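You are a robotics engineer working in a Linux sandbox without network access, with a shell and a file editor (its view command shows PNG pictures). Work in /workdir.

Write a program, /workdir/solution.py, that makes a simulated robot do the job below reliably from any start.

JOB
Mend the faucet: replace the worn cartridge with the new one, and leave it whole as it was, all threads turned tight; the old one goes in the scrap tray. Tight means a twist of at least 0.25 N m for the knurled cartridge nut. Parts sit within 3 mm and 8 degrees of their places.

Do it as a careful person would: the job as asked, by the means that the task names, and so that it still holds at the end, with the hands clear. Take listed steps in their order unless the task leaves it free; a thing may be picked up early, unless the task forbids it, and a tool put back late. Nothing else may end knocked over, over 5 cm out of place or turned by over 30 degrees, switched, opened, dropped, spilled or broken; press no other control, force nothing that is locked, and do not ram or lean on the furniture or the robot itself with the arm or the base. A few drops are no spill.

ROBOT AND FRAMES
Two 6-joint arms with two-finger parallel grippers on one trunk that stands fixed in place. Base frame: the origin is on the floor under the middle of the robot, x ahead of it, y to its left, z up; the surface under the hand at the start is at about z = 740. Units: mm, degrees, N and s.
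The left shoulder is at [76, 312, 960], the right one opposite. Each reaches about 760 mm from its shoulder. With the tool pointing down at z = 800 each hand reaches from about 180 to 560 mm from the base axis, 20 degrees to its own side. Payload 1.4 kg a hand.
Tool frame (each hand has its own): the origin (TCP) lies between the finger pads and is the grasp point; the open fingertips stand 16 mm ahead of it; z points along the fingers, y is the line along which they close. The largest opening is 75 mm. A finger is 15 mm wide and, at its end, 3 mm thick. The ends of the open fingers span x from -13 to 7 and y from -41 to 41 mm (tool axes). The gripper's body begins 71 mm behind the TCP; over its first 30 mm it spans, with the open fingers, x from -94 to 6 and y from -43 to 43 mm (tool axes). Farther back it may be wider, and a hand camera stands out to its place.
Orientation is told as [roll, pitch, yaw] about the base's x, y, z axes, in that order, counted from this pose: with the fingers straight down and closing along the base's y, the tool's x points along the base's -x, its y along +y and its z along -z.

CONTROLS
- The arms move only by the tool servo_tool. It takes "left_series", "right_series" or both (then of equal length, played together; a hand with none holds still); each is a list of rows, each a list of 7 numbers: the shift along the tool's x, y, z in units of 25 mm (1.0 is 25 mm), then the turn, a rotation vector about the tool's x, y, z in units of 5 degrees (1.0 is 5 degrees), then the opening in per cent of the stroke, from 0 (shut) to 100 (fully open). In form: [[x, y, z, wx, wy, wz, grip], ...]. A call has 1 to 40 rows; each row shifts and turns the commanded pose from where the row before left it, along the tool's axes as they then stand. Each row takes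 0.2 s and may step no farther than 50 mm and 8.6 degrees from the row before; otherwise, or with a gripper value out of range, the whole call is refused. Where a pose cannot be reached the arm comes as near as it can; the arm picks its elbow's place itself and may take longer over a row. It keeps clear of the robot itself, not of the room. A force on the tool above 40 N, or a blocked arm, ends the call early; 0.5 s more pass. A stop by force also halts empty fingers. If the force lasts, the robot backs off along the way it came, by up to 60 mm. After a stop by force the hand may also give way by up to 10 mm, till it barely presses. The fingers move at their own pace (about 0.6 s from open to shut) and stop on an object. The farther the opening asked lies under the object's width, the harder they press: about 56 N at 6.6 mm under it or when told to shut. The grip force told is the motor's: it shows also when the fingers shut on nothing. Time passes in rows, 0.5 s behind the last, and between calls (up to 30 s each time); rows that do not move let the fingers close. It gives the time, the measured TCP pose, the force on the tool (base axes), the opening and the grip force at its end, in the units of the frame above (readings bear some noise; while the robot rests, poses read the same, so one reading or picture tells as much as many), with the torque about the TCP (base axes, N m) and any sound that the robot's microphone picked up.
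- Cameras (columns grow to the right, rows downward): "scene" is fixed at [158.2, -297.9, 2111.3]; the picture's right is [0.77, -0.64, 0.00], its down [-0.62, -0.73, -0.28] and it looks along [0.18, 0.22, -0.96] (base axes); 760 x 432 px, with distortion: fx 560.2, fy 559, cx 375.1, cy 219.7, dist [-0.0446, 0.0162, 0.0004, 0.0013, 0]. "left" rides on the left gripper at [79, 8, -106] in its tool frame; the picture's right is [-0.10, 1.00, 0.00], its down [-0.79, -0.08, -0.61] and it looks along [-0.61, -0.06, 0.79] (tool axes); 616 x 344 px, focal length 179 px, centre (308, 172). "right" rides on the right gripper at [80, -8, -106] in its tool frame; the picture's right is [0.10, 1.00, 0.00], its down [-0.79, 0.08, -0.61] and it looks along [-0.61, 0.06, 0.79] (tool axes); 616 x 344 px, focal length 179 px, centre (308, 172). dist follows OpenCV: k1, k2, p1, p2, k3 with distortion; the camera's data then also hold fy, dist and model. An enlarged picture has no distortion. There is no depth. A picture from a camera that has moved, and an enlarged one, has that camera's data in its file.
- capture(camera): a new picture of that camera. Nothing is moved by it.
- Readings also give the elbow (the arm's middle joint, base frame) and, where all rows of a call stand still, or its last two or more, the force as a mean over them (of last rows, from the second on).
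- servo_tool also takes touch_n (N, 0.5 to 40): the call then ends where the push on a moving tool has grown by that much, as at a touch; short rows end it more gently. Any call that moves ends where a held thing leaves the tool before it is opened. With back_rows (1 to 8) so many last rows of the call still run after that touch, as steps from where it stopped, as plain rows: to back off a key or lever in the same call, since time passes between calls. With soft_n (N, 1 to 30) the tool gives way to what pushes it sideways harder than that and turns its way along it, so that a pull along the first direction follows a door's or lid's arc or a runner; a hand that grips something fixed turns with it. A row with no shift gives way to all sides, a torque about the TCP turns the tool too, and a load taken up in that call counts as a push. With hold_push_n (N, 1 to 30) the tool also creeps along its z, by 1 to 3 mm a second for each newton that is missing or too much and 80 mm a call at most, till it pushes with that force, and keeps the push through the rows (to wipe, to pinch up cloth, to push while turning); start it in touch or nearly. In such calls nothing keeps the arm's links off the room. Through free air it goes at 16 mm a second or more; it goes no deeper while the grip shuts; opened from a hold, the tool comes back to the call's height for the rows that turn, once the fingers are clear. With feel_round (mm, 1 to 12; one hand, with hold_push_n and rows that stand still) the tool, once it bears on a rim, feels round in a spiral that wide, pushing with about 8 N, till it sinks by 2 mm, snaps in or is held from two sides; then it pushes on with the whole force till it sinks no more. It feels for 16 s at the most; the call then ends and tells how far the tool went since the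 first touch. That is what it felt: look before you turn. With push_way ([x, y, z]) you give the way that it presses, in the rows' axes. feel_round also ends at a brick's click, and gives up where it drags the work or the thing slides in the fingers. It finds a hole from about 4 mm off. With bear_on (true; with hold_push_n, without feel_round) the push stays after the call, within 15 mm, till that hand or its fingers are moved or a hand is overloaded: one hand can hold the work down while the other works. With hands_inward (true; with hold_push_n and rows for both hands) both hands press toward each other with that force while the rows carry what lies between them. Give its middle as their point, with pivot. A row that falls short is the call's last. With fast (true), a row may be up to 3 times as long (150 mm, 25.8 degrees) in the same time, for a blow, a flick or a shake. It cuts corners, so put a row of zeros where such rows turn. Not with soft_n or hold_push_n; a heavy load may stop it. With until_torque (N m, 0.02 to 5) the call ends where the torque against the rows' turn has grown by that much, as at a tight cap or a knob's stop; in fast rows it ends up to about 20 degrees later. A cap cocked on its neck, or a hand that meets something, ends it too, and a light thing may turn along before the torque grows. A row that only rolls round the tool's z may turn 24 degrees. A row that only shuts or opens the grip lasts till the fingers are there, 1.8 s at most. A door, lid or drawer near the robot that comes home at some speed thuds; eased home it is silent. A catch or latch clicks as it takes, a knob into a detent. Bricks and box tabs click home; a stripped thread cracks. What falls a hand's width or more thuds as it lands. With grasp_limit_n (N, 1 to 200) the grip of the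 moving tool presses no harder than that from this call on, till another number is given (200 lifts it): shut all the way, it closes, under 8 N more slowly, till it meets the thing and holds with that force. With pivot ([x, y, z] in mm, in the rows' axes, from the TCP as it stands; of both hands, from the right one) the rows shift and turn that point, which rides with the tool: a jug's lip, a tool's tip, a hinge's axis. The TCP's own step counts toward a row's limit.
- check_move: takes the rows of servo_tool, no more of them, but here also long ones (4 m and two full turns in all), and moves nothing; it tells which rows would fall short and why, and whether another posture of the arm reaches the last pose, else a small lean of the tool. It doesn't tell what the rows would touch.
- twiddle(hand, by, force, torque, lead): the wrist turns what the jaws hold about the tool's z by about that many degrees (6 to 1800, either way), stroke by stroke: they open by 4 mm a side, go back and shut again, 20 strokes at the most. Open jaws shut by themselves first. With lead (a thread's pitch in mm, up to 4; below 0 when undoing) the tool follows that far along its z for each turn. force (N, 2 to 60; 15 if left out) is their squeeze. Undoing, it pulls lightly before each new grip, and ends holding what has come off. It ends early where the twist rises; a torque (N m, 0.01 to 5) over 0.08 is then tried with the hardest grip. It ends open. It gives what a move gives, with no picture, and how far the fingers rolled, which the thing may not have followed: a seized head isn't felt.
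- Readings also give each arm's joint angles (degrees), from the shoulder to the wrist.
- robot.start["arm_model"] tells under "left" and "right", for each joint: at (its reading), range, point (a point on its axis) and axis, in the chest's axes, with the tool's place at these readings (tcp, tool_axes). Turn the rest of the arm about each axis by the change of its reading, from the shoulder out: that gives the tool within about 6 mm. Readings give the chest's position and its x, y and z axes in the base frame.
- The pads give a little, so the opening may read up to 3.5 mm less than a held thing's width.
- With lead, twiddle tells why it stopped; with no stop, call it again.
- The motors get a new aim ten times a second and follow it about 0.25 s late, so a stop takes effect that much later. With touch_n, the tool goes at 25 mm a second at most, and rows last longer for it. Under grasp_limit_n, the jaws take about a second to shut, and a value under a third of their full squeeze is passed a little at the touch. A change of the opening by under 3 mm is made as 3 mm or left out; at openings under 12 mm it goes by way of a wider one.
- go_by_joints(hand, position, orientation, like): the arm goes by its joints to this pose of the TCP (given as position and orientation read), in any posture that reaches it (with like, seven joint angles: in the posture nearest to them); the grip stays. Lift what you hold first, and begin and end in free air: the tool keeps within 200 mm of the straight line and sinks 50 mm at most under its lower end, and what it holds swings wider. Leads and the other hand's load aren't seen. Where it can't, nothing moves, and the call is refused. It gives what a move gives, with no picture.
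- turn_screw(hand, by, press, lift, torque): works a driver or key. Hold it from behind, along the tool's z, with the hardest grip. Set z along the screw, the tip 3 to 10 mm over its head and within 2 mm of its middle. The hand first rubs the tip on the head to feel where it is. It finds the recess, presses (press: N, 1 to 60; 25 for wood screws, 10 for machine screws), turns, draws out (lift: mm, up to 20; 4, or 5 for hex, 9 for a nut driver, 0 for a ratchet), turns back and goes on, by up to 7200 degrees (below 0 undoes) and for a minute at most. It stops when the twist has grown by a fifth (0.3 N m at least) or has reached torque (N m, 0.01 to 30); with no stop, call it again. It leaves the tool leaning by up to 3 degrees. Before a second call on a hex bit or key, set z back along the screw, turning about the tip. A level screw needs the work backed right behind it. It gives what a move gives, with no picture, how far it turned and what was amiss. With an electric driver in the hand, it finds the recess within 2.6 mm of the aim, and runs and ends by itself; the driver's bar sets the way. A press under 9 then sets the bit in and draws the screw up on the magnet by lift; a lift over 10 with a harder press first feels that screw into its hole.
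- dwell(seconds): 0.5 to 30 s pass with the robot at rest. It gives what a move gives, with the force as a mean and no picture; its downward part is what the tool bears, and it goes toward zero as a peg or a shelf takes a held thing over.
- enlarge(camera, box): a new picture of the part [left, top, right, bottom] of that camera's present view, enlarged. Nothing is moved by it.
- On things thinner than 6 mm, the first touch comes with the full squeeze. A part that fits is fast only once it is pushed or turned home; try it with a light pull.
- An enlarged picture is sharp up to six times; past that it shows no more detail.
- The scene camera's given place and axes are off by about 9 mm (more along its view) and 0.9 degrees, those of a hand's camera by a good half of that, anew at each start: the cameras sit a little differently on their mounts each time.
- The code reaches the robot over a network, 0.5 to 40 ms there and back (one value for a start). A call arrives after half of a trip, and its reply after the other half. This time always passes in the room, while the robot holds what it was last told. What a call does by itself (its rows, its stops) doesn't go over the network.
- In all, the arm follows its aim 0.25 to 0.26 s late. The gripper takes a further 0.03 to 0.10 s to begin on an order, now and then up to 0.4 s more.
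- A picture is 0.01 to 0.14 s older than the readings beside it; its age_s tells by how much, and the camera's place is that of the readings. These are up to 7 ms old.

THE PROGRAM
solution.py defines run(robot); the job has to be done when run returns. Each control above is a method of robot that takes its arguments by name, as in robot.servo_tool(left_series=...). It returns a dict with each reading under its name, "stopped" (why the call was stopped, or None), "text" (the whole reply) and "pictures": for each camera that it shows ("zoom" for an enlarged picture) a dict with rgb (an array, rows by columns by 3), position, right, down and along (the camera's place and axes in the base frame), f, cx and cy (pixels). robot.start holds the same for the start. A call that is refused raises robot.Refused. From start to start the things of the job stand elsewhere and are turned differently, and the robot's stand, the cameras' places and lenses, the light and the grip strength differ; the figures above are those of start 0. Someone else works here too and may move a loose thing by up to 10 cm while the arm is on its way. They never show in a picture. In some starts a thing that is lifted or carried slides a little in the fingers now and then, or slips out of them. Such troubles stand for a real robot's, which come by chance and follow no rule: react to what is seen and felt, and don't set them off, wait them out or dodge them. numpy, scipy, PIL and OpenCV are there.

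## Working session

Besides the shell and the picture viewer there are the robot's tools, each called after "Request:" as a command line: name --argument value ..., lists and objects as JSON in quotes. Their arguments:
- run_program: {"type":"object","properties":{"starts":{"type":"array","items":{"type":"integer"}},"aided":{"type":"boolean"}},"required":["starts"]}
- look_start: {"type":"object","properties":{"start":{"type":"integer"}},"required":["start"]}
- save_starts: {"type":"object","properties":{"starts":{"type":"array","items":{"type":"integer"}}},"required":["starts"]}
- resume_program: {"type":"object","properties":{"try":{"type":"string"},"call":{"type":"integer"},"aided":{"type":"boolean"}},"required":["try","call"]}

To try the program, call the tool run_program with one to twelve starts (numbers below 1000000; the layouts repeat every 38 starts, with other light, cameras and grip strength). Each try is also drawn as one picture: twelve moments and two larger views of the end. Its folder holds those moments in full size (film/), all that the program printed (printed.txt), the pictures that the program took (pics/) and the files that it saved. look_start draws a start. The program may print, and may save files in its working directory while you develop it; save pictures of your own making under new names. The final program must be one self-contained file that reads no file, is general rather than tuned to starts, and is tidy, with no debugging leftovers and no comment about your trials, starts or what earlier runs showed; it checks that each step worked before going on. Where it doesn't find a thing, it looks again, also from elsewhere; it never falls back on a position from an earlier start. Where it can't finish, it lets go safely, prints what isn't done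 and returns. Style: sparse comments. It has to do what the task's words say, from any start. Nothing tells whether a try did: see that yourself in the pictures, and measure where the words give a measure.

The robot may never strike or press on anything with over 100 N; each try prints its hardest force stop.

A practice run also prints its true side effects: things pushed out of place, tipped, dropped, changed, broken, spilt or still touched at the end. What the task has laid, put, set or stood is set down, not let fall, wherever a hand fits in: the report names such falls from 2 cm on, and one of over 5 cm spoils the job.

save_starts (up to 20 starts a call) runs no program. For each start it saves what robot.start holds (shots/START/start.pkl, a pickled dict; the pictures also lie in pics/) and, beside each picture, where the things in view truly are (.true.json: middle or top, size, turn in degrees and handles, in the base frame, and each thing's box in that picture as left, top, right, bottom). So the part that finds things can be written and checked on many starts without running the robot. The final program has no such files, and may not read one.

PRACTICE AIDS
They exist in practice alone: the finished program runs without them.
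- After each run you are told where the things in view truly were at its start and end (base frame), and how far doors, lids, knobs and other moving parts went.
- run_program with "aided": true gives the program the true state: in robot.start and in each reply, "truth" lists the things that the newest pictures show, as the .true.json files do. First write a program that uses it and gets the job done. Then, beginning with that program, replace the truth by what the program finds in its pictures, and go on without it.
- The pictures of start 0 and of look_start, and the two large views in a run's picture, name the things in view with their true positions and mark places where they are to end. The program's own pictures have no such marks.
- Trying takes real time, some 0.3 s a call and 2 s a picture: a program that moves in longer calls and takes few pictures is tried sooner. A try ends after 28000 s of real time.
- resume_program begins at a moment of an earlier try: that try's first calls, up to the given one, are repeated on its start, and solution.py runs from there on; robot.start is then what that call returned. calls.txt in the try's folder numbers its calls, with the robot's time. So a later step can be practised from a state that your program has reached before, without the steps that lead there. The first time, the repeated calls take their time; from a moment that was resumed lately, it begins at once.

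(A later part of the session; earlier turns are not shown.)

```bash
cd /workdir && ls -la . src dev && wc -l src/* && cat dev/build.sh && cat src/a_geom.py src/b_vision.py
```

```text
.:
total 72
drwxr-xr-x  9 agent agent  4096 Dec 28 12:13 .
drwxr-xr-x 22 root  root   4096 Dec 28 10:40 ..
drwxr-xr-x  2 agent agent  4096 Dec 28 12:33 __pycache__
drwxr-xr-x  2 agent agent  4096 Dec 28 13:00 dev
drwxr-xr-x  2 agent agent  4096 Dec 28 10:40 pics
drwxr-xr-x 52 agent agent  4096 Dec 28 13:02 runs
drwxr-xr-x 22 agent agent  4096 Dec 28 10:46 shots
-rw-r--r--  1 agent agent 33486 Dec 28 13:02 solution.py
drwxr-xr-x  2 agent agent  4096 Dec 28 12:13 src
drwxr-xr-x  3 agent agent  4096 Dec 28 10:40 start0

dev:
total 72
drwxr-xr-x 2 agent agent 4096 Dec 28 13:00 .
drwxr-xr-x 9 agent agent 4096 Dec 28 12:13 ..
-rw-r--r-- 1 agent agent 5469 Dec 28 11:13 base0.py
-rwxr-xr-x 1 agent agent  321 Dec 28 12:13 build.sh
-rw-r--r-- 1 agent agent 1722 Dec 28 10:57 cal1.py
-rw-r--r-- 1 agent agent 1564 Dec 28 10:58 cal2.py
-rw-r--r-- 1 agent agent 1944 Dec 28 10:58 cal3.py
-rw-r--r-- 1 agent agent 3865 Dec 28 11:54 dims.py
-rw-r--r-- 1 agent agent 5974 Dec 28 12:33 hooks.py
-rw-r--r-- 1 agent agent 2024 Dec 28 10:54 kin.py
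-rwxr-xr-x 1 agent agent  361 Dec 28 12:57 lg.sh
-rw-r--r-- 1 agent agent 2094 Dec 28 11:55 model_p.py
-rw-r--r-- 1 agent agent 1064 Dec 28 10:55 mont.py
-rw-r--r-- 1 agent agent 1145 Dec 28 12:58 mv.py
-rw-r--r-- 1 agent agent 1659 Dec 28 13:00 pics.py
-rw-r--r-- 1 agent agent 1363 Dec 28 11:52 vt.py

src:
total 88
drwxr-xr-x 2 agent agent  4096 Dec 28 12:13 .
drwxr-xr-x 9 agent agent  4096 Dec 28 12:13 ..
-rw-r--r-- 1 agent agent  7134 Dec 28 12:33 a_geom.py
-rw-r--r-- 1 agent agent  9056 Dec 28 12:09 b_vision.py
-rw-r--r-- 1 agent agent  3747 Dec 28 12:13 c_parts.py
-rw-r--r-- 1 agent agent  3119 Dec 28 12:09 d_chain.py
-rw-r--r-- 1 agent agent  9373 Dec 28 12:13 e_arm.py
-rw-r--r-- 1 agent agent 18901 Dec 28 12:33 f_bench.py
-rw-r--r-- 1 agent agent 17312 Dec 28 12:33 g_job.py
  223 src/a_geom.py
  170 src/b_vision.py
   70 src/c_parts.py
   55 src/d_chain.py
  173 src/e_arm.py
  358 src/f_bench.py
  387 src/g_job.py
 1436 total
#!/bin/sh
# build.sh [dev [STEPS]]
cd /workdir
cat src/a_geom.py src/b_vision.py src/c_parts.py src/d_chain.py src/e_arm.py src/f_bench.py src/g_job.py > solution.py
if [ "$1" = dev ]; then echo "STEPS = ${2:-99}" >> solution.py; cat dev/hooks.py >> solution.py; fi
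python3 -m py_compile solution.py && wc -l solution.py
"""Mend the faucet: take it apart, swap the cartridge, and put it together again.

Lengths are in mm and angles in degrees; poses are 4 x 4 matrices.
"""
import itertools
from collections import namedtuple

import cv2
import numpy as np
from scipy.spatial.transform import Rotation

TABLE = 740.0
UP = np.array([0.0, 0.0, 1.0])
TOOL_DOWN = np.diag([-1.0, 1.0, -1.0])


class Trouble(Exception):
    """A step that could not be done."""


class Dropped(Trouble):
    """The held part has left the fingers."""


# ---------------------------------------------------------------- poses

def rot(vector):
    return cv2.Rodrigues(np.radians(np.asarray(vector, float)))[0]


def pose(place=(0, 0, 0), turn=(0, 0, 0)):
    T = np.eye(4)
    T[:3, :3] = turn if np.ndim(turn) == 2 else rot(turn)
    T[:3, 3] = place
    return T


def inv(T):
    return pose(-T[:3, :3].T @ T[:3, 3], T[:3, :3].T)


def apply(T, points):
    return np.asarray(points, float) @ T[:3, :3].T + T[:3, 3]


def between(A, B):
    """Shift and rotation vector that lead from A to B, in the axes of A."""
    D = inv(A) @ B
    return np.r_[D[:3, 3], Rotation.from_matrix(D[:3, :3]).as_rotvec(degrees=True)]


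def stepped(T, step):
    return T @ pose(step[:3], step[3:])


def shifted(T, by):
    return pose(by) @ T


def raised(T, by):
    return shifted(T, UP * by)


def spun(T, point, angle):
    """T turned about the vertical through a point."""
    return upright(point, angle) @ pose(-np.asarray(point)) @ T


def upright(place, yaw=0.0):
    return pose(place, (0, 0, yaw))


def yaw_of(T):
    return float(np.degrees(np.arctan2(T[1, 0] - T[0, 1], T[0, 0] + T[1, 1])))


def tilt_of(T):
    return float(np.degrees(np.arccos(np.clip(T[2, 2], -1, 1))))


def wrap(angle, period=360.0):
    return (angle + period / 2) % period - period / 2


def norm(v):
    return float(np.linalg.norm(v))


def spread(*sigmas):
    return np.diag(np.square(np.array(sigmas, float)))


def jacobian(pose_at, count):
    """How a pose moves, in its own axes, with each of the numbers it depends on."""
    base = pose_at(np.zeros(count))
    return np.transpose([between(base, pose_at(e * 0.01)) for e in np.eye(count)]) * 100


def eased(length):
    """Fractions of a way, for steps of at most 1 that begin and end gently."""
    for count in itertools.count(max(1, int(length))):
        middles = np.arange(count) + 0.5
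        steps = np.minimum(1, np.minimum(middles, count - middles) / 2.5)
        if steps.sum() >= length:
            return np.cumsum(steps) / steps.sum()


def tool_at(place, yaw, tilt=0.0):
    """The tool pointing down, turned about the vertical and leant about the line the fingers close on."""
    return upright(place, yaw) @ pose(turn=TOOL_DOWN @ rot((0, tilt, 0)))


# ---------------------------------------------------------------- shapes

def line(a, b, weight, gap=2.0):
    """Edge samples as rows: point, tangent, weight."""
    a, b = np.array(a, float), np.array(b, float)
    n = max(2, int(norm(b - a) / gap))
    points = a + np.outer((np.arange(n) + 0.5) / n, b - a)
    return np.c_[points, np.tile((b - a) / norm(b - a), (n, 1)), np.full(n, weight)]


def circle(radius, z, weight, x=0.0, y=0.0):
    n = max(12, int(radius * 2.6))
    a = np.arange(n) * 2 * np.pi / n
    c, s = np.cos(a), np.sin(a)
    return np.c_[x + radius * c, y + radius * s, np.full(n, z), -s, c, 0 * a, np.full(n, weight)]


class Round:
    """A turned solid. Its outline and its bore are lists of (radius, z, weight of that edge)."""

    def __init__(self, outline, bore=(), sides=1.0, at=np.eye(4)):
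        self.outline, self.bore = np.array(outline, float), np.array(bore, float).reshape(-1, 3)
        self.sides, self.at, self.back = sides, at, inv(at)
        rims = [circle(*rim) for rim in [*outline, *bore] if rim[2]]
        self.rims = np.vstack(rims) if rims else np.zeros((0, 7))

    def edges(self, eye):
        eye = apply(self.back, eye)
        found = [self.rims]
        for (r0, z0, _), (r1, z1, _) in zip(self.outline, self.outline[1:]):
            if z1 - z0 < 3 or not self.sides:
                continue
            cosine = (r0 + (r1 - r0) * (eye[2] - z0) / (z1 - z0)) / max(norm(eye[:2]), 1e-6)
            for side in (-1, 1) if abs(cosine) < 0.95 else ():
                a = np.arctan2(eye[1], eye[0]) + side * np.arccos(cosine)
                c, s = np.cos(a), np.sin(a)
                found.append(line((r0 * c, r0 * s, z0), (r1 * c, r1 * s, z1), self.sides, 2.5))
        e = np.vstack(found)
        return np.c_[apply(self.at, e[:, :3]), e[:, 3:6] @ self.at[:3, :3].T, e[:, 6]]

    def contains(self, points, skin=0.25):
        p = apply(self.back, points)
        r, z = np.hypot(p[..., 0], p[..., 1]), p[..., 2]
        low, high = self.outline[0, 1] + skin, self.outline[-1, 1] - skin
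        inside = (z > low) & (z < high) & (r < np.interp(z + skin, self.outline[:, 1], self.outline[:, 0]) - skin)
        if len(self.bore):
            inside &= r > np.interp(z, self.bore[:, 1], self.bore[:, 0]) + skin
        return inside


class Block:
    """A box, with weights for its bottom, upright and top edges."""

    def __init__(self, low, high, weights, gap=2.0):
        self.low, self.high = np.array(low, float), np.array(high, float)
        (x0, y0, z0), (x1, y1, z1) = low, high
        ring = [(x0, y0), (x1, y0), (x1, y1), (x0, y1)]
        found = [np.zeros((0, 7))]
        for a, b in zip(ring, ring[1:] + ring[:1]):
            ends = [((*a, z0), (*b, z0)), ((*a, z0), (*a, z1)), ((*a, z1), (*b, z1))]
            found += [line(*end, weight, gap) for end, weight in zip(ends, weights) if weight]
        self.lines = np.vstack(found)

    def edges(self, eye):
        return self.lines

    def contains(self, points, skin=0.25):
        return np.all((points > self.low + skin) & (points < self.high - skin), axis=-1)


class Marks:
    """Edges that are drawn on a surface."""

    def __init__(self, *samples):
        self.lines = np.vstack(samples)

    def edges(self, eye):
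        return self.lines

    def contains(self, points, skin=0.25):
        return np.zeros(points.shape[:-1], bool)


class Placed:
    """A piece of a shape, set at a pose within a larger shape."""

    def __init__(self, piece, at):
        self.piece, self.at, self.back = piece, at, inv(at)

    def edges(self, eye):
        e = self.piece.edges(apply(self.back, eye))
        return np.c_[apply(self.at, e[:, :3]), e[:, 3:6] @ self.at[:3, :3].T, e[:, 6]]

    def contains(self, points, skin=0.25):
        return self.piece.contains(apply(self.back, points), skin)



def hidden(points, eye, solids):
    """Which points are hidden from the eye by the solids, given as (shape, pose)."""
    rays = eye - points
    rays /= np.linalg.norm(rays, axis=1)[:, None]
    steps = np.r_[0.7, 1.3, 2:30:1.5, 30:170:3.5]
    samples = points[:, None] + rays[:, None] * steps[:, None]
    blocked = np.zeros(len(points), bool)
    for shape, T in solids:
        local = apply(inv(T), samples)
        for piece in shape:
            blocked |= piece.contains(local).any(axis=1)
    return blocked


# ---------------------------------------------------------------- fitting shapes to pictures

Fit = namedtuple('Fit', 'T cov match count score', defaults=(0.0, 0.0, -1.0))


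# Greenness and warmth, as differences from the table's.
PALETTE = [
    ('table', 0, 0), ('table', 0.01, -0.09), ('table', 0, 0.2), ('teal', 0.06, -0.27), ('teal', 0.13, -0.45),
    ('grey', -0.16, 0.12), ('grey', -0.2, -0.15), ('green', 0.3, 0), ('blue', -0.18, -0.9), ('red', -0.55, 1.2),
    ('brown', -0.06, 0.75), ('yellow', 0.2, 1.3), ('yellow', 0, 1.6)]


def camera_pose(shot):
    return pose(shot['position'], Rotation.from_matrix(np.transpose([shot['right'], shot['down'], shot['along']])).as_matrix())


class Picture:
    """A picture with its edges and colours. Points are given in the camera's axes."""

    def __init__(self, shot):
        self.rgb = np.asarray(shot['rgb'])[..., :3].astype(np.float32)
        self.f, self.centre = float(shot['f']), np.array([shot['cx'], shot['cy']], float) - 0.5
        self.size = np.array(self.rgb.shape[1::-1])
        self.covered = np.zeros(self.rgb.shape[:2], np.uint8)
        smooth = cv2.GaussianBlur(16 * np.sqrt(self.rgb * (130 / max(np.median(self.rgb[..., 1]), 30)) + 8), (0, 0), 0.9)
        gx, gy = (cv2.Sobel(smooth, cv2.CV_32F, *d) / 8 for d in ((1, 0), (0, 1)))
        self.tensor = np.dstack([(gx * gx).sum(2), (gx * gy).sum(2), (gy * gy).sum(2)])
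        self.maps = {}
        r, g, b = np.log(cv2.GaussianBlur(self.rgb, (0, 0), 0.8) + 10).transpose(2, 0, 1)
        self.hues, self.table_hue = np.dstack([g - (r + b) / 2, r - b]), np.zeros(2)

    def project(self, points):
        return self.centre + self.f * points[..., :2] / np.maximum(points[..., 2:], 1.0)

    def rays(self, pixels):
        flat = (np.asarray(pixels, float) - self.centre) / self.f
        return np.concatenate([flat, np.ones_like(flat[..., :1])], axis=-1)

    def shows(self, pixels, border=3):
        inside = np.all((pixels >= border) & (pixels < self.size - 1 - border), axis=-1)
        return inside & (self.at(self.covered, pixels) == 0)

    def at(self, image, pixels):
        u = np.clip(np.rint(pixels), 0, self.size - 1).astype(int)
        return image[u[..., 1], u[..., 0]]

    def colours(self, points):
        """The name of the colour seen at each point; empty where the picture doesn't show it."""
        pixels = self.project(points)
        hues = self.at(self.hues, pixels) - self.table_hue
        gaps = [4 * (hues[..., 0] - green) ** 2 + (hues[..., 1] - warm) ** 2 for _, green, warm in PALETTE]
        names = np.array([name for name, _, _ in PALETTE])[np.argmin(gaps, axis=0)]
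        return np.where(self.shows(pixels, 1) & (points[..., 2] > 1), names, '')

    def cover(self, corners):
        cv2.fillConvexPoly(self.covered, cv2.convexHull(np.rint(self.project(corners).clip(-9999, 9999)).astype(np.int32)), 1)

    def edge_map(self, blur):
        """Edge strength for eight directions of the normal, spread over `blur` pixels."""
        if blur not in self.maps:
            xx, xy, yy = self.tensor.transpose(2, 0, 1)
            strength = np.sqrt(np.hypot(xx - yy, 2 * xy))
            strength = np.clip(strength - 0.6 * cv2.blur(strength, (9, 9)) - 0.5, 0, None)
            strength = strength / (strength + 2.5) * (self.covered == 0)
            twice = np.arctan2(2 * xy, xx - yy)
            disc = cv2.getStructuringElement(cv2.MORPH_ELLIPSE, (blur | 1, blur | 1))
            layers = [strength * np.clip(np.cos(twice - k * np.pi / 4), 0, 1) ** 3 for k in range(8)]
            self.maps[blur] = np.array([cv2.GaussianBlur(cv2.dilate(layer.astype(np.float32), disc), (0, 0), blur / 2.5)
                                        for layer in layers])
        return self.maps[blur]

    def edges_along(self, pixels, normals, reach):
        """Offsets and strengths of the edges met along each normal."""
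        steps = np.arange(-reach - 1, reach + 1.1, 0.5)
        at = (pixels[:, None] + normals[:, None] * steps[:, None]).astype(np.float32)
        t = cv2.remap(self.tensor, at[..., 0], at[..., 1], cv2.INTER_LINEAR, borderMode=cv2.BORDER_REPLICATE)
        nx, ny = normals[:, :1], normals[:, 1:]
        across = t[..., 0] * nx * nx + 2 * t[..., 1] * nx * ny + t[..., 2] * ny * ny
        g = np.sqrt(np.clip(across, 0, None))
        clean = across > 5 * (t[..., 0] + t[..., 2] - across)
        left, mid, right = g[:, :-4], g[:, 2:-2], g[:, 4:]
        peak = (mid >= g[:, 1:-3]) & (mid > g[:, 3:-1]) & clean[:, 2:-2] & (mid > 1.0)
        offsets = steps[2:-2] + np.clip(0.5 * (right - left) / np.maximum(2 * mid - left - right, 1e-3), -0.5, 0.5)
        return offsets, peak * (mid - 1.0) / (mid + 3.0)


def outline(picture, shape, T, others=()):
    """The visible edge samples of a shape at T; `others` are (shape, pose) that may hide it."""
    back = inv(T)
    e = np.vstack([piece.edges(back[:3, 3]) for piece in shape])
    e = e[picture.shows(picture.project(apply(T, e[:, :3])))]
    return e[~hidden(e[:, :3], back[:3, 3], [(shape, np.eye(4))] + [(s, back @ S) for s, S in others])]


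def linearised(picture, e, T):
    """Pixels and normals of edge samples, and how the pixels move with a step of T."""
    p = apply(T, e[:, :3])
    pixels = picture.project(p)
    by_point = np.zeros((len(p), 2, 3))
    by_point[:, 0, 0] = by_point[:, 1, 1] = 1
    by_point[:, :, 2] = -p[:, :2] / p[:, 2:]
    by_shift = by_point * (picture.f / p[:, 2, None, None]) @ T[:3, :3]
    along = np.einsum('nij,nj->ni', by_shift, e[:, 3:6])
    normals = along[:, ::-1] * (1, -1) / (np.linalg.norm(along, axis=1)[:, None] + 1e-9)
    return pixels, normals, np.concatenate([by_shift, np.radians(np.cross(e[:, None, :3], by_shift))], axis=2)


def guesses(picture, e, T, cov, keep):
    """Poses within the spread `cov` round T at which the edges roughly fit."""
    e = e[np.linspace(0, len(e) - 1, min(len(e), 220)).astype(int)]
    pixels, normals, J = linearised(picture, e, T)
    layer = np.rint(np.arctan2(normals[:, 1], normals[:, 0]) / (np.pi / 8)).astype(int) % 8
    root = np.linalg.cholesky(cov + 1e-6 * np.eye(6))
    sway, axes = np.linalg.eigh(root.T @ np.einsum('nia,nib->ab', J, J) @ root / len(e))
    sway = np.sqrt(np.clip(sway, 1e-9, None))
    blur = next((b for b in (2, 3, 5, 8) if np.prod(np.maximum(1, 2.5 * sway / b)) < 500), 12)
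    draws = np.random.default_rng(0).standard_normal((6, 6000)).T * 1.3

    def scores(z, blur):
        u = pixels + (J.reshape(-1, 6) @ (root @ axes @ z.T)).T.reshape(len(z), -1, 2)
        u = np.clip(np.rint(u), 0, picture.size - 1).astype(int)
        fit = picture.edge_map(blur)[layer, u[..., 1], u[..., 0]] @ e[:, 6] / e[:, 6].sum()
        return fit * np.exp(-0.012 * (z * z).sum(1))

    z = draws * np.minimum(1, sway / blur)
    ranked, found = z[np.argsort(-scores(z, blur))[:400]], []
    while len(ranked) and len(found) < keep:
        best = ranked[0]
        ranked = ranked[np.linalg.norm((ranked - best) * sway, axis=1) > 2.5 * blur]
        for fine in (blur, max(2, blur // 2), 2):
            z = np.vstack([best, best + draws[:300] * np.minimum(0.5, 0.7 * fine / sway)])
            best = z[np.argmax(scores(z, fine))]
        found.append(stepped(T, root @ axes @ best))
    return found


def refine(picture, shape, T, prior, cov, others=()):
    """Pull the shape from T onto the picture's edges, held by the prior pose with its spread."""
    hold = np.linalg.inv(cov + 1e-6 * np.eye(6))
    for widths in ((3.0, 3.0, 2.0), (2.0, 1.4, 1.4), (1.0, 1.0, 1.0)):
        e = outline(picture, shape, T, others)
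        if len(e) < 12:
            return Fit(T, cov)
        pixels, normals, J = linearised(picture, e, T)
        A = np.einsum('ni,nia->na', normals, J)
        offsets, strength = picture.edges_along(pixels, normals, int(3 * widths[0]) + 1)
        away, step = between(prior, T), np.zeros(6)
        for width in widths:
            pull = strength * np.exp(-0.5 * ((offsets - (A @ step)[:, None]) / width) ** 2)
            total = pull.sum(1)
            aim = (pull * offsets).sum(1) / (total + 1e-9)
            met = total / (total + 0.15)
            weight = e[:, 6] * met / (2.5 * width) ** 2
            info = A.T @ (A * weight[:, None]) + hold
            step = np.linalg.solve(info, A.T @ (weight * aim) - hold @ away)
        T = stepped(T, step)
    return Fit(T, np.linalg.inv(info), float(met @ e[:, 6] / e[:, 6].sum()), float(met @ e[:, 6]))


def locate(picture, shape, prior, cov, others=(), keep=3):
    """The best fit of a shape near the prior pose, which is in the camera's axes."""
    best, e = Fit(prior, cov), outline(picture, shape, prior, others)
    for T in guesses(picture, e, prior, cov, keep) if len(e) >= 12 else ():
        fit = refine(picture, shape, T, prior, cov, others)
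        away = between(prior, fit.T)
        score = min(fit.match, fit.count / e[:, 6].sum()) - 0.002 * away @ np.linalg.solve(cov + 1e-6 * np.eye(6), away)
        if score > best.score:
            best = fit._replace(score=score)
    return best
```

```bash
cd /workdir && cat src/c_parts.py src/d_chain.py
```

```text
# ---------------------------------------------------------------- the faucet and its parts
# Each has its origin in the middle of its foot; spout, lug and blade point along its y.

BODY = [
    Block((-55, -42, 0), (55, 42, 8.2), (0.3, 0, 1), 3),
    Marks(*[circle(3.6, 9.6, 2, x, y) for x in (-45.05, 45.05) for y in (-32.2, 32.2)]),
    Round([(30.1, 9.3, 0.5), (30.1, 11.3, 0), (26.8, 11.31, 0.7), (26.8, 85.65, 1)], sides=0.4),
    Round([(20.5, 86, 0.3), (20.5, 95.7, 1)], [(17.9, 86, 0), (17.9, 95.7, 1)]),
    Round([(12, 20, 0), (12, 114, 0.2)], sides=0.2, at=pose((0, 0, 44.5), (-80, 0, 0)))]
STEM = Block((-4.9, -4.9, 54.1), (4.9, 4.9, 75.7), (1, 1, 1), 1.3)
BARREL = Round([(17.5, 0, 1), (17.5, 7.1, 1), (17.5, 35.1, 1), (16.5, 35.8, 0.3), (12, 35.81, 0.5), (12, 53, 1), (11, 54.1, 0.5)])
LUG = Block((-2.5, 17, 26), (2.5, 19.9, 34.9), (1, 1, 1), 1.2)
RING = [Round([(16.55, 0, 1), (16.55, 10.55, 1)], [(12.6, 0, 1), (12.6, 10.55, 1)])]
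NUT = [Round([(23.85, 0, 0.7), (23.85, 14.7, 1)], [(20.6, 0, 0.5), (20.6, 11.4, 0), (12.4, 11.5, 1), (12.4, 14.7, 1)])]
DOME = [Round([(26.85, 0, 0.5), (26.85, 20.3, 0.7), (21.3, 32, 1.5)], [(24.7, 0, 0.5), (24.7, 20.3, 0), (17.9, 32, 1.5)], sides=0.5)]
LEVER = [
    Block((-15, -15, 0), (15, 15, 16.6), (1, 0.7, 0.5)),
    Block((-14.2, -14.2, 16.6), (14.2, 14.2, 23.3), (0, 0, 0.8)),
    Block((-7.6, 15, 18), (7.6, 86, 22.5), (0.4, 0, 0.6), 3),
    Marks(*[circle(2.45, 23.6, 2, x, 6.7) for x in (-4.05, 4.05)])]
TRAY = [Block(low, high, (0.5, 0, 1), 4) for low, high in [
    ((-50, -53, 0), (-46, 53, 22)), ((46, -53, 0), (50, 53, 22)), ((-38, -65, 0), (38, -61, 22)), ((-38, 61, 0), (38, 65, 22))]]
TRAY.append(Block((-46, -61, 0), (46, 61, 4), (0, 0, 0)))
PITCH = 1.5


class Thing:
    """Something that stands on the table, or on another thing.

    It shows from above as a patch of `colour` and `area`; `turns` are the ways it may lie along that patch.
    """

    def __init__(self, name, shape, colour, area, level, turns=(0,)):
        self.name, self.shape, self.colour, self.area, self.level, self.turns = name, shape, colour, area, level, turns
        self.points = np.vstack([piece.edges(np.array([300.0, 0, 0]))[:, :3] for piece in shape])[::3]
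        self.middle = np.zeros(3)
        self.base, self.at, self.seen_by = None, None, None

    @property
    def T(self):
        return self.at if self.base is None else self.base.T @ self.at

    def stand(self, place, yaw, seen_by=None):
        self.base, self.at, self.seen_by = None, upright((*place[:2], TABLE), yaw), seen_by


class Part(Thing):
    """A part of the faucet.

    The fingers read `width` on it and reach down to `tips` above its foot. Its foot sits at `seat` above the
    table, begins to fit closely at `mouth`, within `capture` of the axis, and is off the faucet at `clear`.
    """

    def __init__(self, *looks, width, tips, seat, mouth, capture, clear=138, yaws=range(-180, 180, 15), tilts=(0, -5, -10)):
        super().__init__(*looks)
        self.width, self.tips, self.seat, self.mouth, self.capture, self.clear = width, tips, seat, mouth, capture, clear
        self.opening = min(75, width + 22)
        self.grasps = np.array([self.grasp(yaw, tilt) for yaw in yaws for tilt in tilts])

    def grasp(self, yaw, tilt):
        """The tool's pose in the part's axes."""
        lean = np.radians(tilt)
        lowest = 8 * np.cos(lean) + max(-10 * np.sin(lean), 4 * np.sin(lean))
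        return tool_at((0, 0, self.tips + lowest), yaw, tilt) @ pose((3, 0, -8))


def cartridge(name, colour):
    return Part(name, [BARREL, STEM, LUG], colour, 1300, 28, (0, 22, 45, 67), width=22.7, tips=39.5, seat=62, mouth=96,
                capture=1.5, clear=96, tilts=(0, -10, -20, -30, -40, -50))


# ---------------------------------------------------------------- the arms

def about(axis, angles):
    return Rotation.from_rotvec(np.radians(angles)[:, None] * axis).as_matrix()


def angle_about(axis, a, b):
    return np.degrees(np.arctan2(np.cross(a, b) @ axis, (a * b).sum(-1) - (a @ axis) * (b @ axis)))


class Chain:
    """An arm's kinematics, for many poses at once: a swivel, three parallel hinges and a wrist."""

    def __init__(self, model, chest):
        moving = [i for i, (low, high) in enumerate(model['range']) if high > low]
        self.at, self.range = np.array(model['at'])[moving], np.array(model['range'])[moving]
        self.points = apply(chest, np.array(model['point'])[moving])
        self.axes = np.array(model['axis'])[moving] @ chest[:3, :3].T
        self.axes /= np.linalg.norm(self.axes, axis=1)[:, None]
        self.tool = chest @ pose(model['tcp'], Rotation.from_matrix(np.transpose(model['tool_axes'])).as_matrix())
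        self.wrist = self.points[5] + self.axes[5] * ((self.points[4] - self.points[5]) @ self.axes[5])

    def poses(self, joints):
        T = np.tile(self.tool, (len(joints), 1, 1))
        for i in range(5, -1, -1):
            R = about(self.axes[i], joints[:, i] - self.at[i])
            T[:, :3, 3] -= self.points[i]
            T[:, :3] = R @ T[:, :3]
            T[:, :3, 3] += self.points[i]
        return T

    def joints(self, poses, errors=0.0):
        """Joint angles with the elbow up, less their errors, and by how many degrees they keep off their limits."""
        (swivel, hinge, _, _, side, roll), (base, shoulder, elbow, fore) = self.axes, self.points[:4]
        turn = poses[:, :3, :3] @ self.tool[:3, :3].T
        wrist = poses[:, :3, 3] + turn @ (self.wrist - self.tool[:3, 3]) - base
        aside = np.degrees(np.arcsin((self.wrist - base) @ hinge / np.linalg.norm(wrist[:, :2], axis=1).clip(1)))
        q0 = angle_about(swivel, np.cross(hinge, UP), wrist) - aside * (swivel @ UP)
        back = about(swivel, -q0)
        turn, wrist = back @ turn, np.einsum('nij,nj->ni', back, wrist) + base
        along, lean = turn @ roll, np.cross(side, roll) @ hinge
        q4 = np.degrees(np.arcsin(np.clip(along @ hinge, -1, 1)) - np.arcsin(roll @ hinge)) * np.sign(lean)
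        leant = about(side, q4)
        pitch = angle_about(hinge, leant @ roll, along)
        q5 = angle_about(roll, hinge @ turn, hinge @ leant)
        reach = wrist - about(hinge, pitch) @ (self.wrist - fore) - shoulder
        upper, lower = norm(np.cross(hinge, elbow - shoulder)), norm(np.cross(hinge, fore - elbow))
        bend = (np.square(np.cross(hinge, reach)).sum(1) - upper ** 2 - lower ** 2) / (2 * upper * lower)
        q2 = np.degrees(np.arccos(np.clip(bend, -1, 1))) - angle_about(hinge, elbow - shoulder, fore - elbow)
        q1 = angle_about(hinge, elbow - shoulder + about(hinge, q2) @ (fore - elbow), reach)
        q = wrap(self.at + np.c_[q0, q1, q2, pitch - q1 - q2, q4, q5] - errors)
        spare = np.minimum(q - self.range[:, 0], self.range[:, 1] - q).min(1)
        return q, np.minimum(spare, (0.985 - abs(bend)) * 200)
```

```bash
cd /workdir && cat src/e_arm.py
```

```text
def finger_edges(width):
    found = []
    for s in (-1, 1):
        y = s * (width / 2 + np.array([0, 0.6, 1.6, 1.8, 3.4, 7.5, 22.2]))
        found += [line((5.62, y[4], 13), (5.86, y[5], -10.84), 1, 1), line((5.86, y[5], -10.84), (5.96, y[6], -46), 1, 1.5),
                  line((4, y[0], 16.81), (-7, y[0], 15.58), 1, 1), line((-10, y[0] - 0.3 * s, 11.14), (-45, y[3], -27.28), 1, 1.5),
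                  line((6.29, y[1], 15.52), (6.29, y[2], 15.52), 3, 0.3)]
    return [Marks(*found)]


def hand_points(width):
    """Points on the fingers, the gripper's body, the wrist and the camera, in the tool's axes."""
    found = [Block((-94, -43, -101), (6, 43, -71), (1, 1, 0), 16).lines, Block((-100, -55, -200), (15, 55, -101), (1, 0, 1), 25).lines,
             Block((15, -20, -125), (100, 20, -88), (0, 0, 1), 14).lines, *[line((x, -43, -71), (x, 43, -71), 1, 16) for x in (-70, -45, -20)]]
    points = [samples[:, :3] for samples in found]
    for z, back, thick in (16, -7, 3), (8, -13, 4.5), (-3, -23, 6.5), (-14, -33, 9), (-27, -45, 14), (-42, -58, 21), (-56, -71, 28):
        points += [np.array([(7, 0, z), (7, thick, z), (back / 2, thick / 2, z), (back, 1, z)]) * (1, s, 1) + (0, s * width / 2, 0)
                   for s in (-1, 1)]
    return np.vstack(points)


class Arm:
    """An arm with soft joints. It learns their friction, and how far they truly lie from their readings."""

    def __init__(self, robot, side):
        start = robot.start
        self.robot, self.side, self.lens = robot, side, start['pictures'][side]
        self.chain = Chain(start['arm_model'][side], pose(start['chest position'], np.transpose(start['chest axes'])))
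        self.home = tool_at((265, 440 if side == 'left' else -440, 1015), 0)
        # How far the command has to lead each joint, going down and going up.
        self.play = np.array([[-0.22, -0.85, -0.55, -0.35, -0.35, -0.3], [0.22, 0.57, 0.55, 0.35, 0.35, 0.3]])
        # Lasting errors of the six joints, then those that change with the posture.
        self.errors, self.doubt = np.zeros(12), spread(*[1.6] * 6, *[0.3] * 6)
        self.held, self.grasp, self.grip, self.joints = None, None, 100.0, self.chain.at
        self.read(start)
        self.lose_track()
        self.camera = inv(self.reading) @ camera_pose(self.lens)

    def read(self, reply):
        name = self.side + '_'
        turn = Rotation.from_euler('xyz', reply[name + 'orientation'], degrees=True).as_matrix()
        self.reading = pose(reply[name + 'position'], turn @ TOOL_DOWN)
        self.width, self.torque, self.elbow = reply[name + 'grip_width'], reply[name + 'torque'], reply[name + 'elbow']
        self.stopped, self.text = reply['stopped'], reply['text']
        before, self.joints = self.joints, self.chain.joints(self.reading[None])[0][0]
        keep = np.repeat([1, np.exp(-abs(self.joints - before).sum() / 100)], 6)
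        self.errors = self.errors * keep
        self.doubt = self.doubt * np.outer(keep, keep) + np.diag((1 - keep ** 2) * 0.3 ** 2)

    def lose_track(self):
        self.command, self.aim, self.lead, self.tracked = self.reading, self.joints, np.zeros(6), False

    def true(self, joints):
        return self.chain.poses(np.atleast_2d(joints) + self.errors[:6] + self.errors[6:])

    def solve(self, tools):
        """The joint readings at which the tool truly has these poses, and their distance from the limits."""
        return self.chain.joints(np.reshape(tools, (-1, 4, 4)), self.errors[:6] + self.errors[6:])

    @property
    def tool(self):
        return self.true(self.joints)[0]

    @property
    def aimed(self):
        return self.true(self.aim)[0]

    @property
    def eye(self):
        return self.tool @ self.camera

    def sway(self, T):
        """How a thing at T seems to move with each error of the joints."""
        J = jacobian(lambda e: inv(self.true(self.joints + e)[0]) @ T, 6)
        return np.c_[J, J]

    def learn(self, sway, cov, step, cov_after):
        """Take in a sighting that moved a pose by `step` and narrowed its spread from `cov` to `cov_after`."""
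        gain = self.doubt @ sway.T @ np.linalg.inv(cov)
        self.errors = self.errors + gain @ step
        self.doubt = self.doubt - gain @ (cov - cov_after) @ gain.T

    def send(self, rows, **options):
        self.read(self.robot.servo_tool(**{self.side + '_series': [[*map(float, row), self.grip] for row in rows]}, **options))
        if self.stopped:
            self.lose_track()
        if self.held and self.grip == 0 and (self.width < self.held.width - 5 or 'left the tool' in (self.stopped or '')):
            part, self.held = self.held, None
            part.stand(self.tool[:3, 3], yaw_of(self.tool @ self.grasp))
            raise Dropped(f'the {part.name} slipped out of the fingers')

    def follow(self, path, free=True, **options):
        """Lead the joints through `path`, a row each. A free move also shows how much they lag."""
        for first in range(0, len(path), 40):
            start, commands = self.joints, []
            for before, joints in zip([start, *path[first:]], path[first:first + 40]):
                way = joints - before
                self.lead = np.where(abs(way) > 0.02, np.where(way > 0, self.play[1], self.play[0]), self.lead)
                commands.append(joints + self.lead)
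            poses = [self.command, *self.chain.poses(np.array(commands))]
            self.command, self.aim = poses[-1], joints
            self.send([between(a, b) / (25, 25, 25, 5, 5, 5) for a, b in zip(poses, poses[1:])], **options)
            if self.stopped:
                return
        if free:
            lag = np.clip(self.aim - self.joints, -0.5, 0.5) * (abs(self.joints - start) > 0.15)
            self.play += 0.3 * lag * (self.play == self.lead)

    def trace(self, tools, **options):
        path, spare = self.solve(tools)
        if spare.min() < 0:
            raise Trouble('the arm cannot reach that far')
        self.follow(path, **options)

    def move(self, T, step=15.0, **options):
        """Go straight to T, by at most `step` a row."""
        start = self.aimed
        way = between(start, T)
        self.trace([stepped(start, way * s) for s in eased(max(norm(way[:3]) / step, norm(way[3:]) / 5))], **options)

    def turn(self, point, angle, rise=0.0, **options):
        """Turn about the vertical through a point, after a step up or down."""
        start = raised(self.aimed, rise)
        self.trace([start, *[spun(start, point, angle * s) for s in eased(abs(angle) / 7)]], free=False, **options)

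    def relax(self):
        """Stay where the hand is, and press on nothing."""
        self.aim, self.lead = self.joints, self.play.mean(0)
        before, self.command = self.command, self.chain.poses((self.aim + self.lead)[None])[0]
        way = between(before, self.command)
        steps = [before, *[stepped(before, way * s) for s in eased(max(norm(way[:3]) / 25, norm(way[3:]) / 6))]]
        self.send([between(a, b) / (25, 25, 25, 5, 5, 5) for a, b in zip(steps, steps[1:])])

    def fingers(self, width):
        self.grip = min(100.0, width / 0.75)
        self.send(np.zeros((2, 6)))

    def jump(self, reading):
        """Go to a pose by the robot's own means, after which the command is known again."""
        angles = Rotation.from_matrix(reading[:3, :3] @ TOOL_DOWN).as_euler('xyz', degrees=True)
        self.read(self.robot.go_by_joints(hand=self.side, position=reading[:3, 3].tolist(), orientation=angles.tolist(),
                                          like=np.insert(self.joints, 2, 0).tolist()))
        self.lose_track()
        if not self.stopped:
            self.command, self.tracked = reading, True
            self.lead = self.chain.joints(reading[None])[0][0] - self.joints

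    def picture(self, points, most=5.0):
        """An enlarged picture that just holds these points of the room."""
        size = np.array(self.lens['rgb'].shape[1::-1], float)
        seen = apply(inv(self.eye), points)
        pixels = np.clip(self.lens['f'] * seen[:, :2] / seen[:, 2:].clip(10) + (self.lens['cx'], self.lens['cy']), 0, size)
        half = size / 2 * np.clip((np.ptp(pixels, axis=0) / size).max(), 1 / most, 1)
        middle = np.clip((pixels.min(0) + pixels.max(0)) / 2, half, size - half)
        return Picture(self.robot.enlarge(camera=self.side, box=[*map(float, middle - half), *map(float, middle + half)])['pictures']['zoom'])

    def find_camera(self):
        """Tell from a picture of the fingers how the camera sits on the hand."""
        picture = self.picture(apply(self.tool, [(6, -62, -25), (6, 62, -25), (0, 0, 30)]))
        fit = locate(picture, finger_edges(self.width), inv(self.camera), spread(5, 5, 5, 0.35, 0.35, 0.35))
        if fit.match > 0.55:
            self.camera = inv(fit.T)
        return fit.match > 0.55

    def cover_fingers(self, picture):
        back = inv(self.camera)
        for s in (-1, 1):
            for corners in ([(7, 3.5, 17), (6.5, 8.5, -10.5), (-33, 0, -10.5), (-8, -1, 16), (6, -1, 17.5)],
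                            [(6.5, 8.5, -10.5), (6.5, 28, -56), (6.5, 28, -75), (-85, 2, -71), (-33, 0, -10.5)]):
                picture.cover(apply(back, (np.array(corners) + (0, self.width / 2, 0)) * (1, s, 1)))
        picture.cover(apply(back, [(6.5, y, z) for y in (-70, 70) for z in (-60, -150)]))
```

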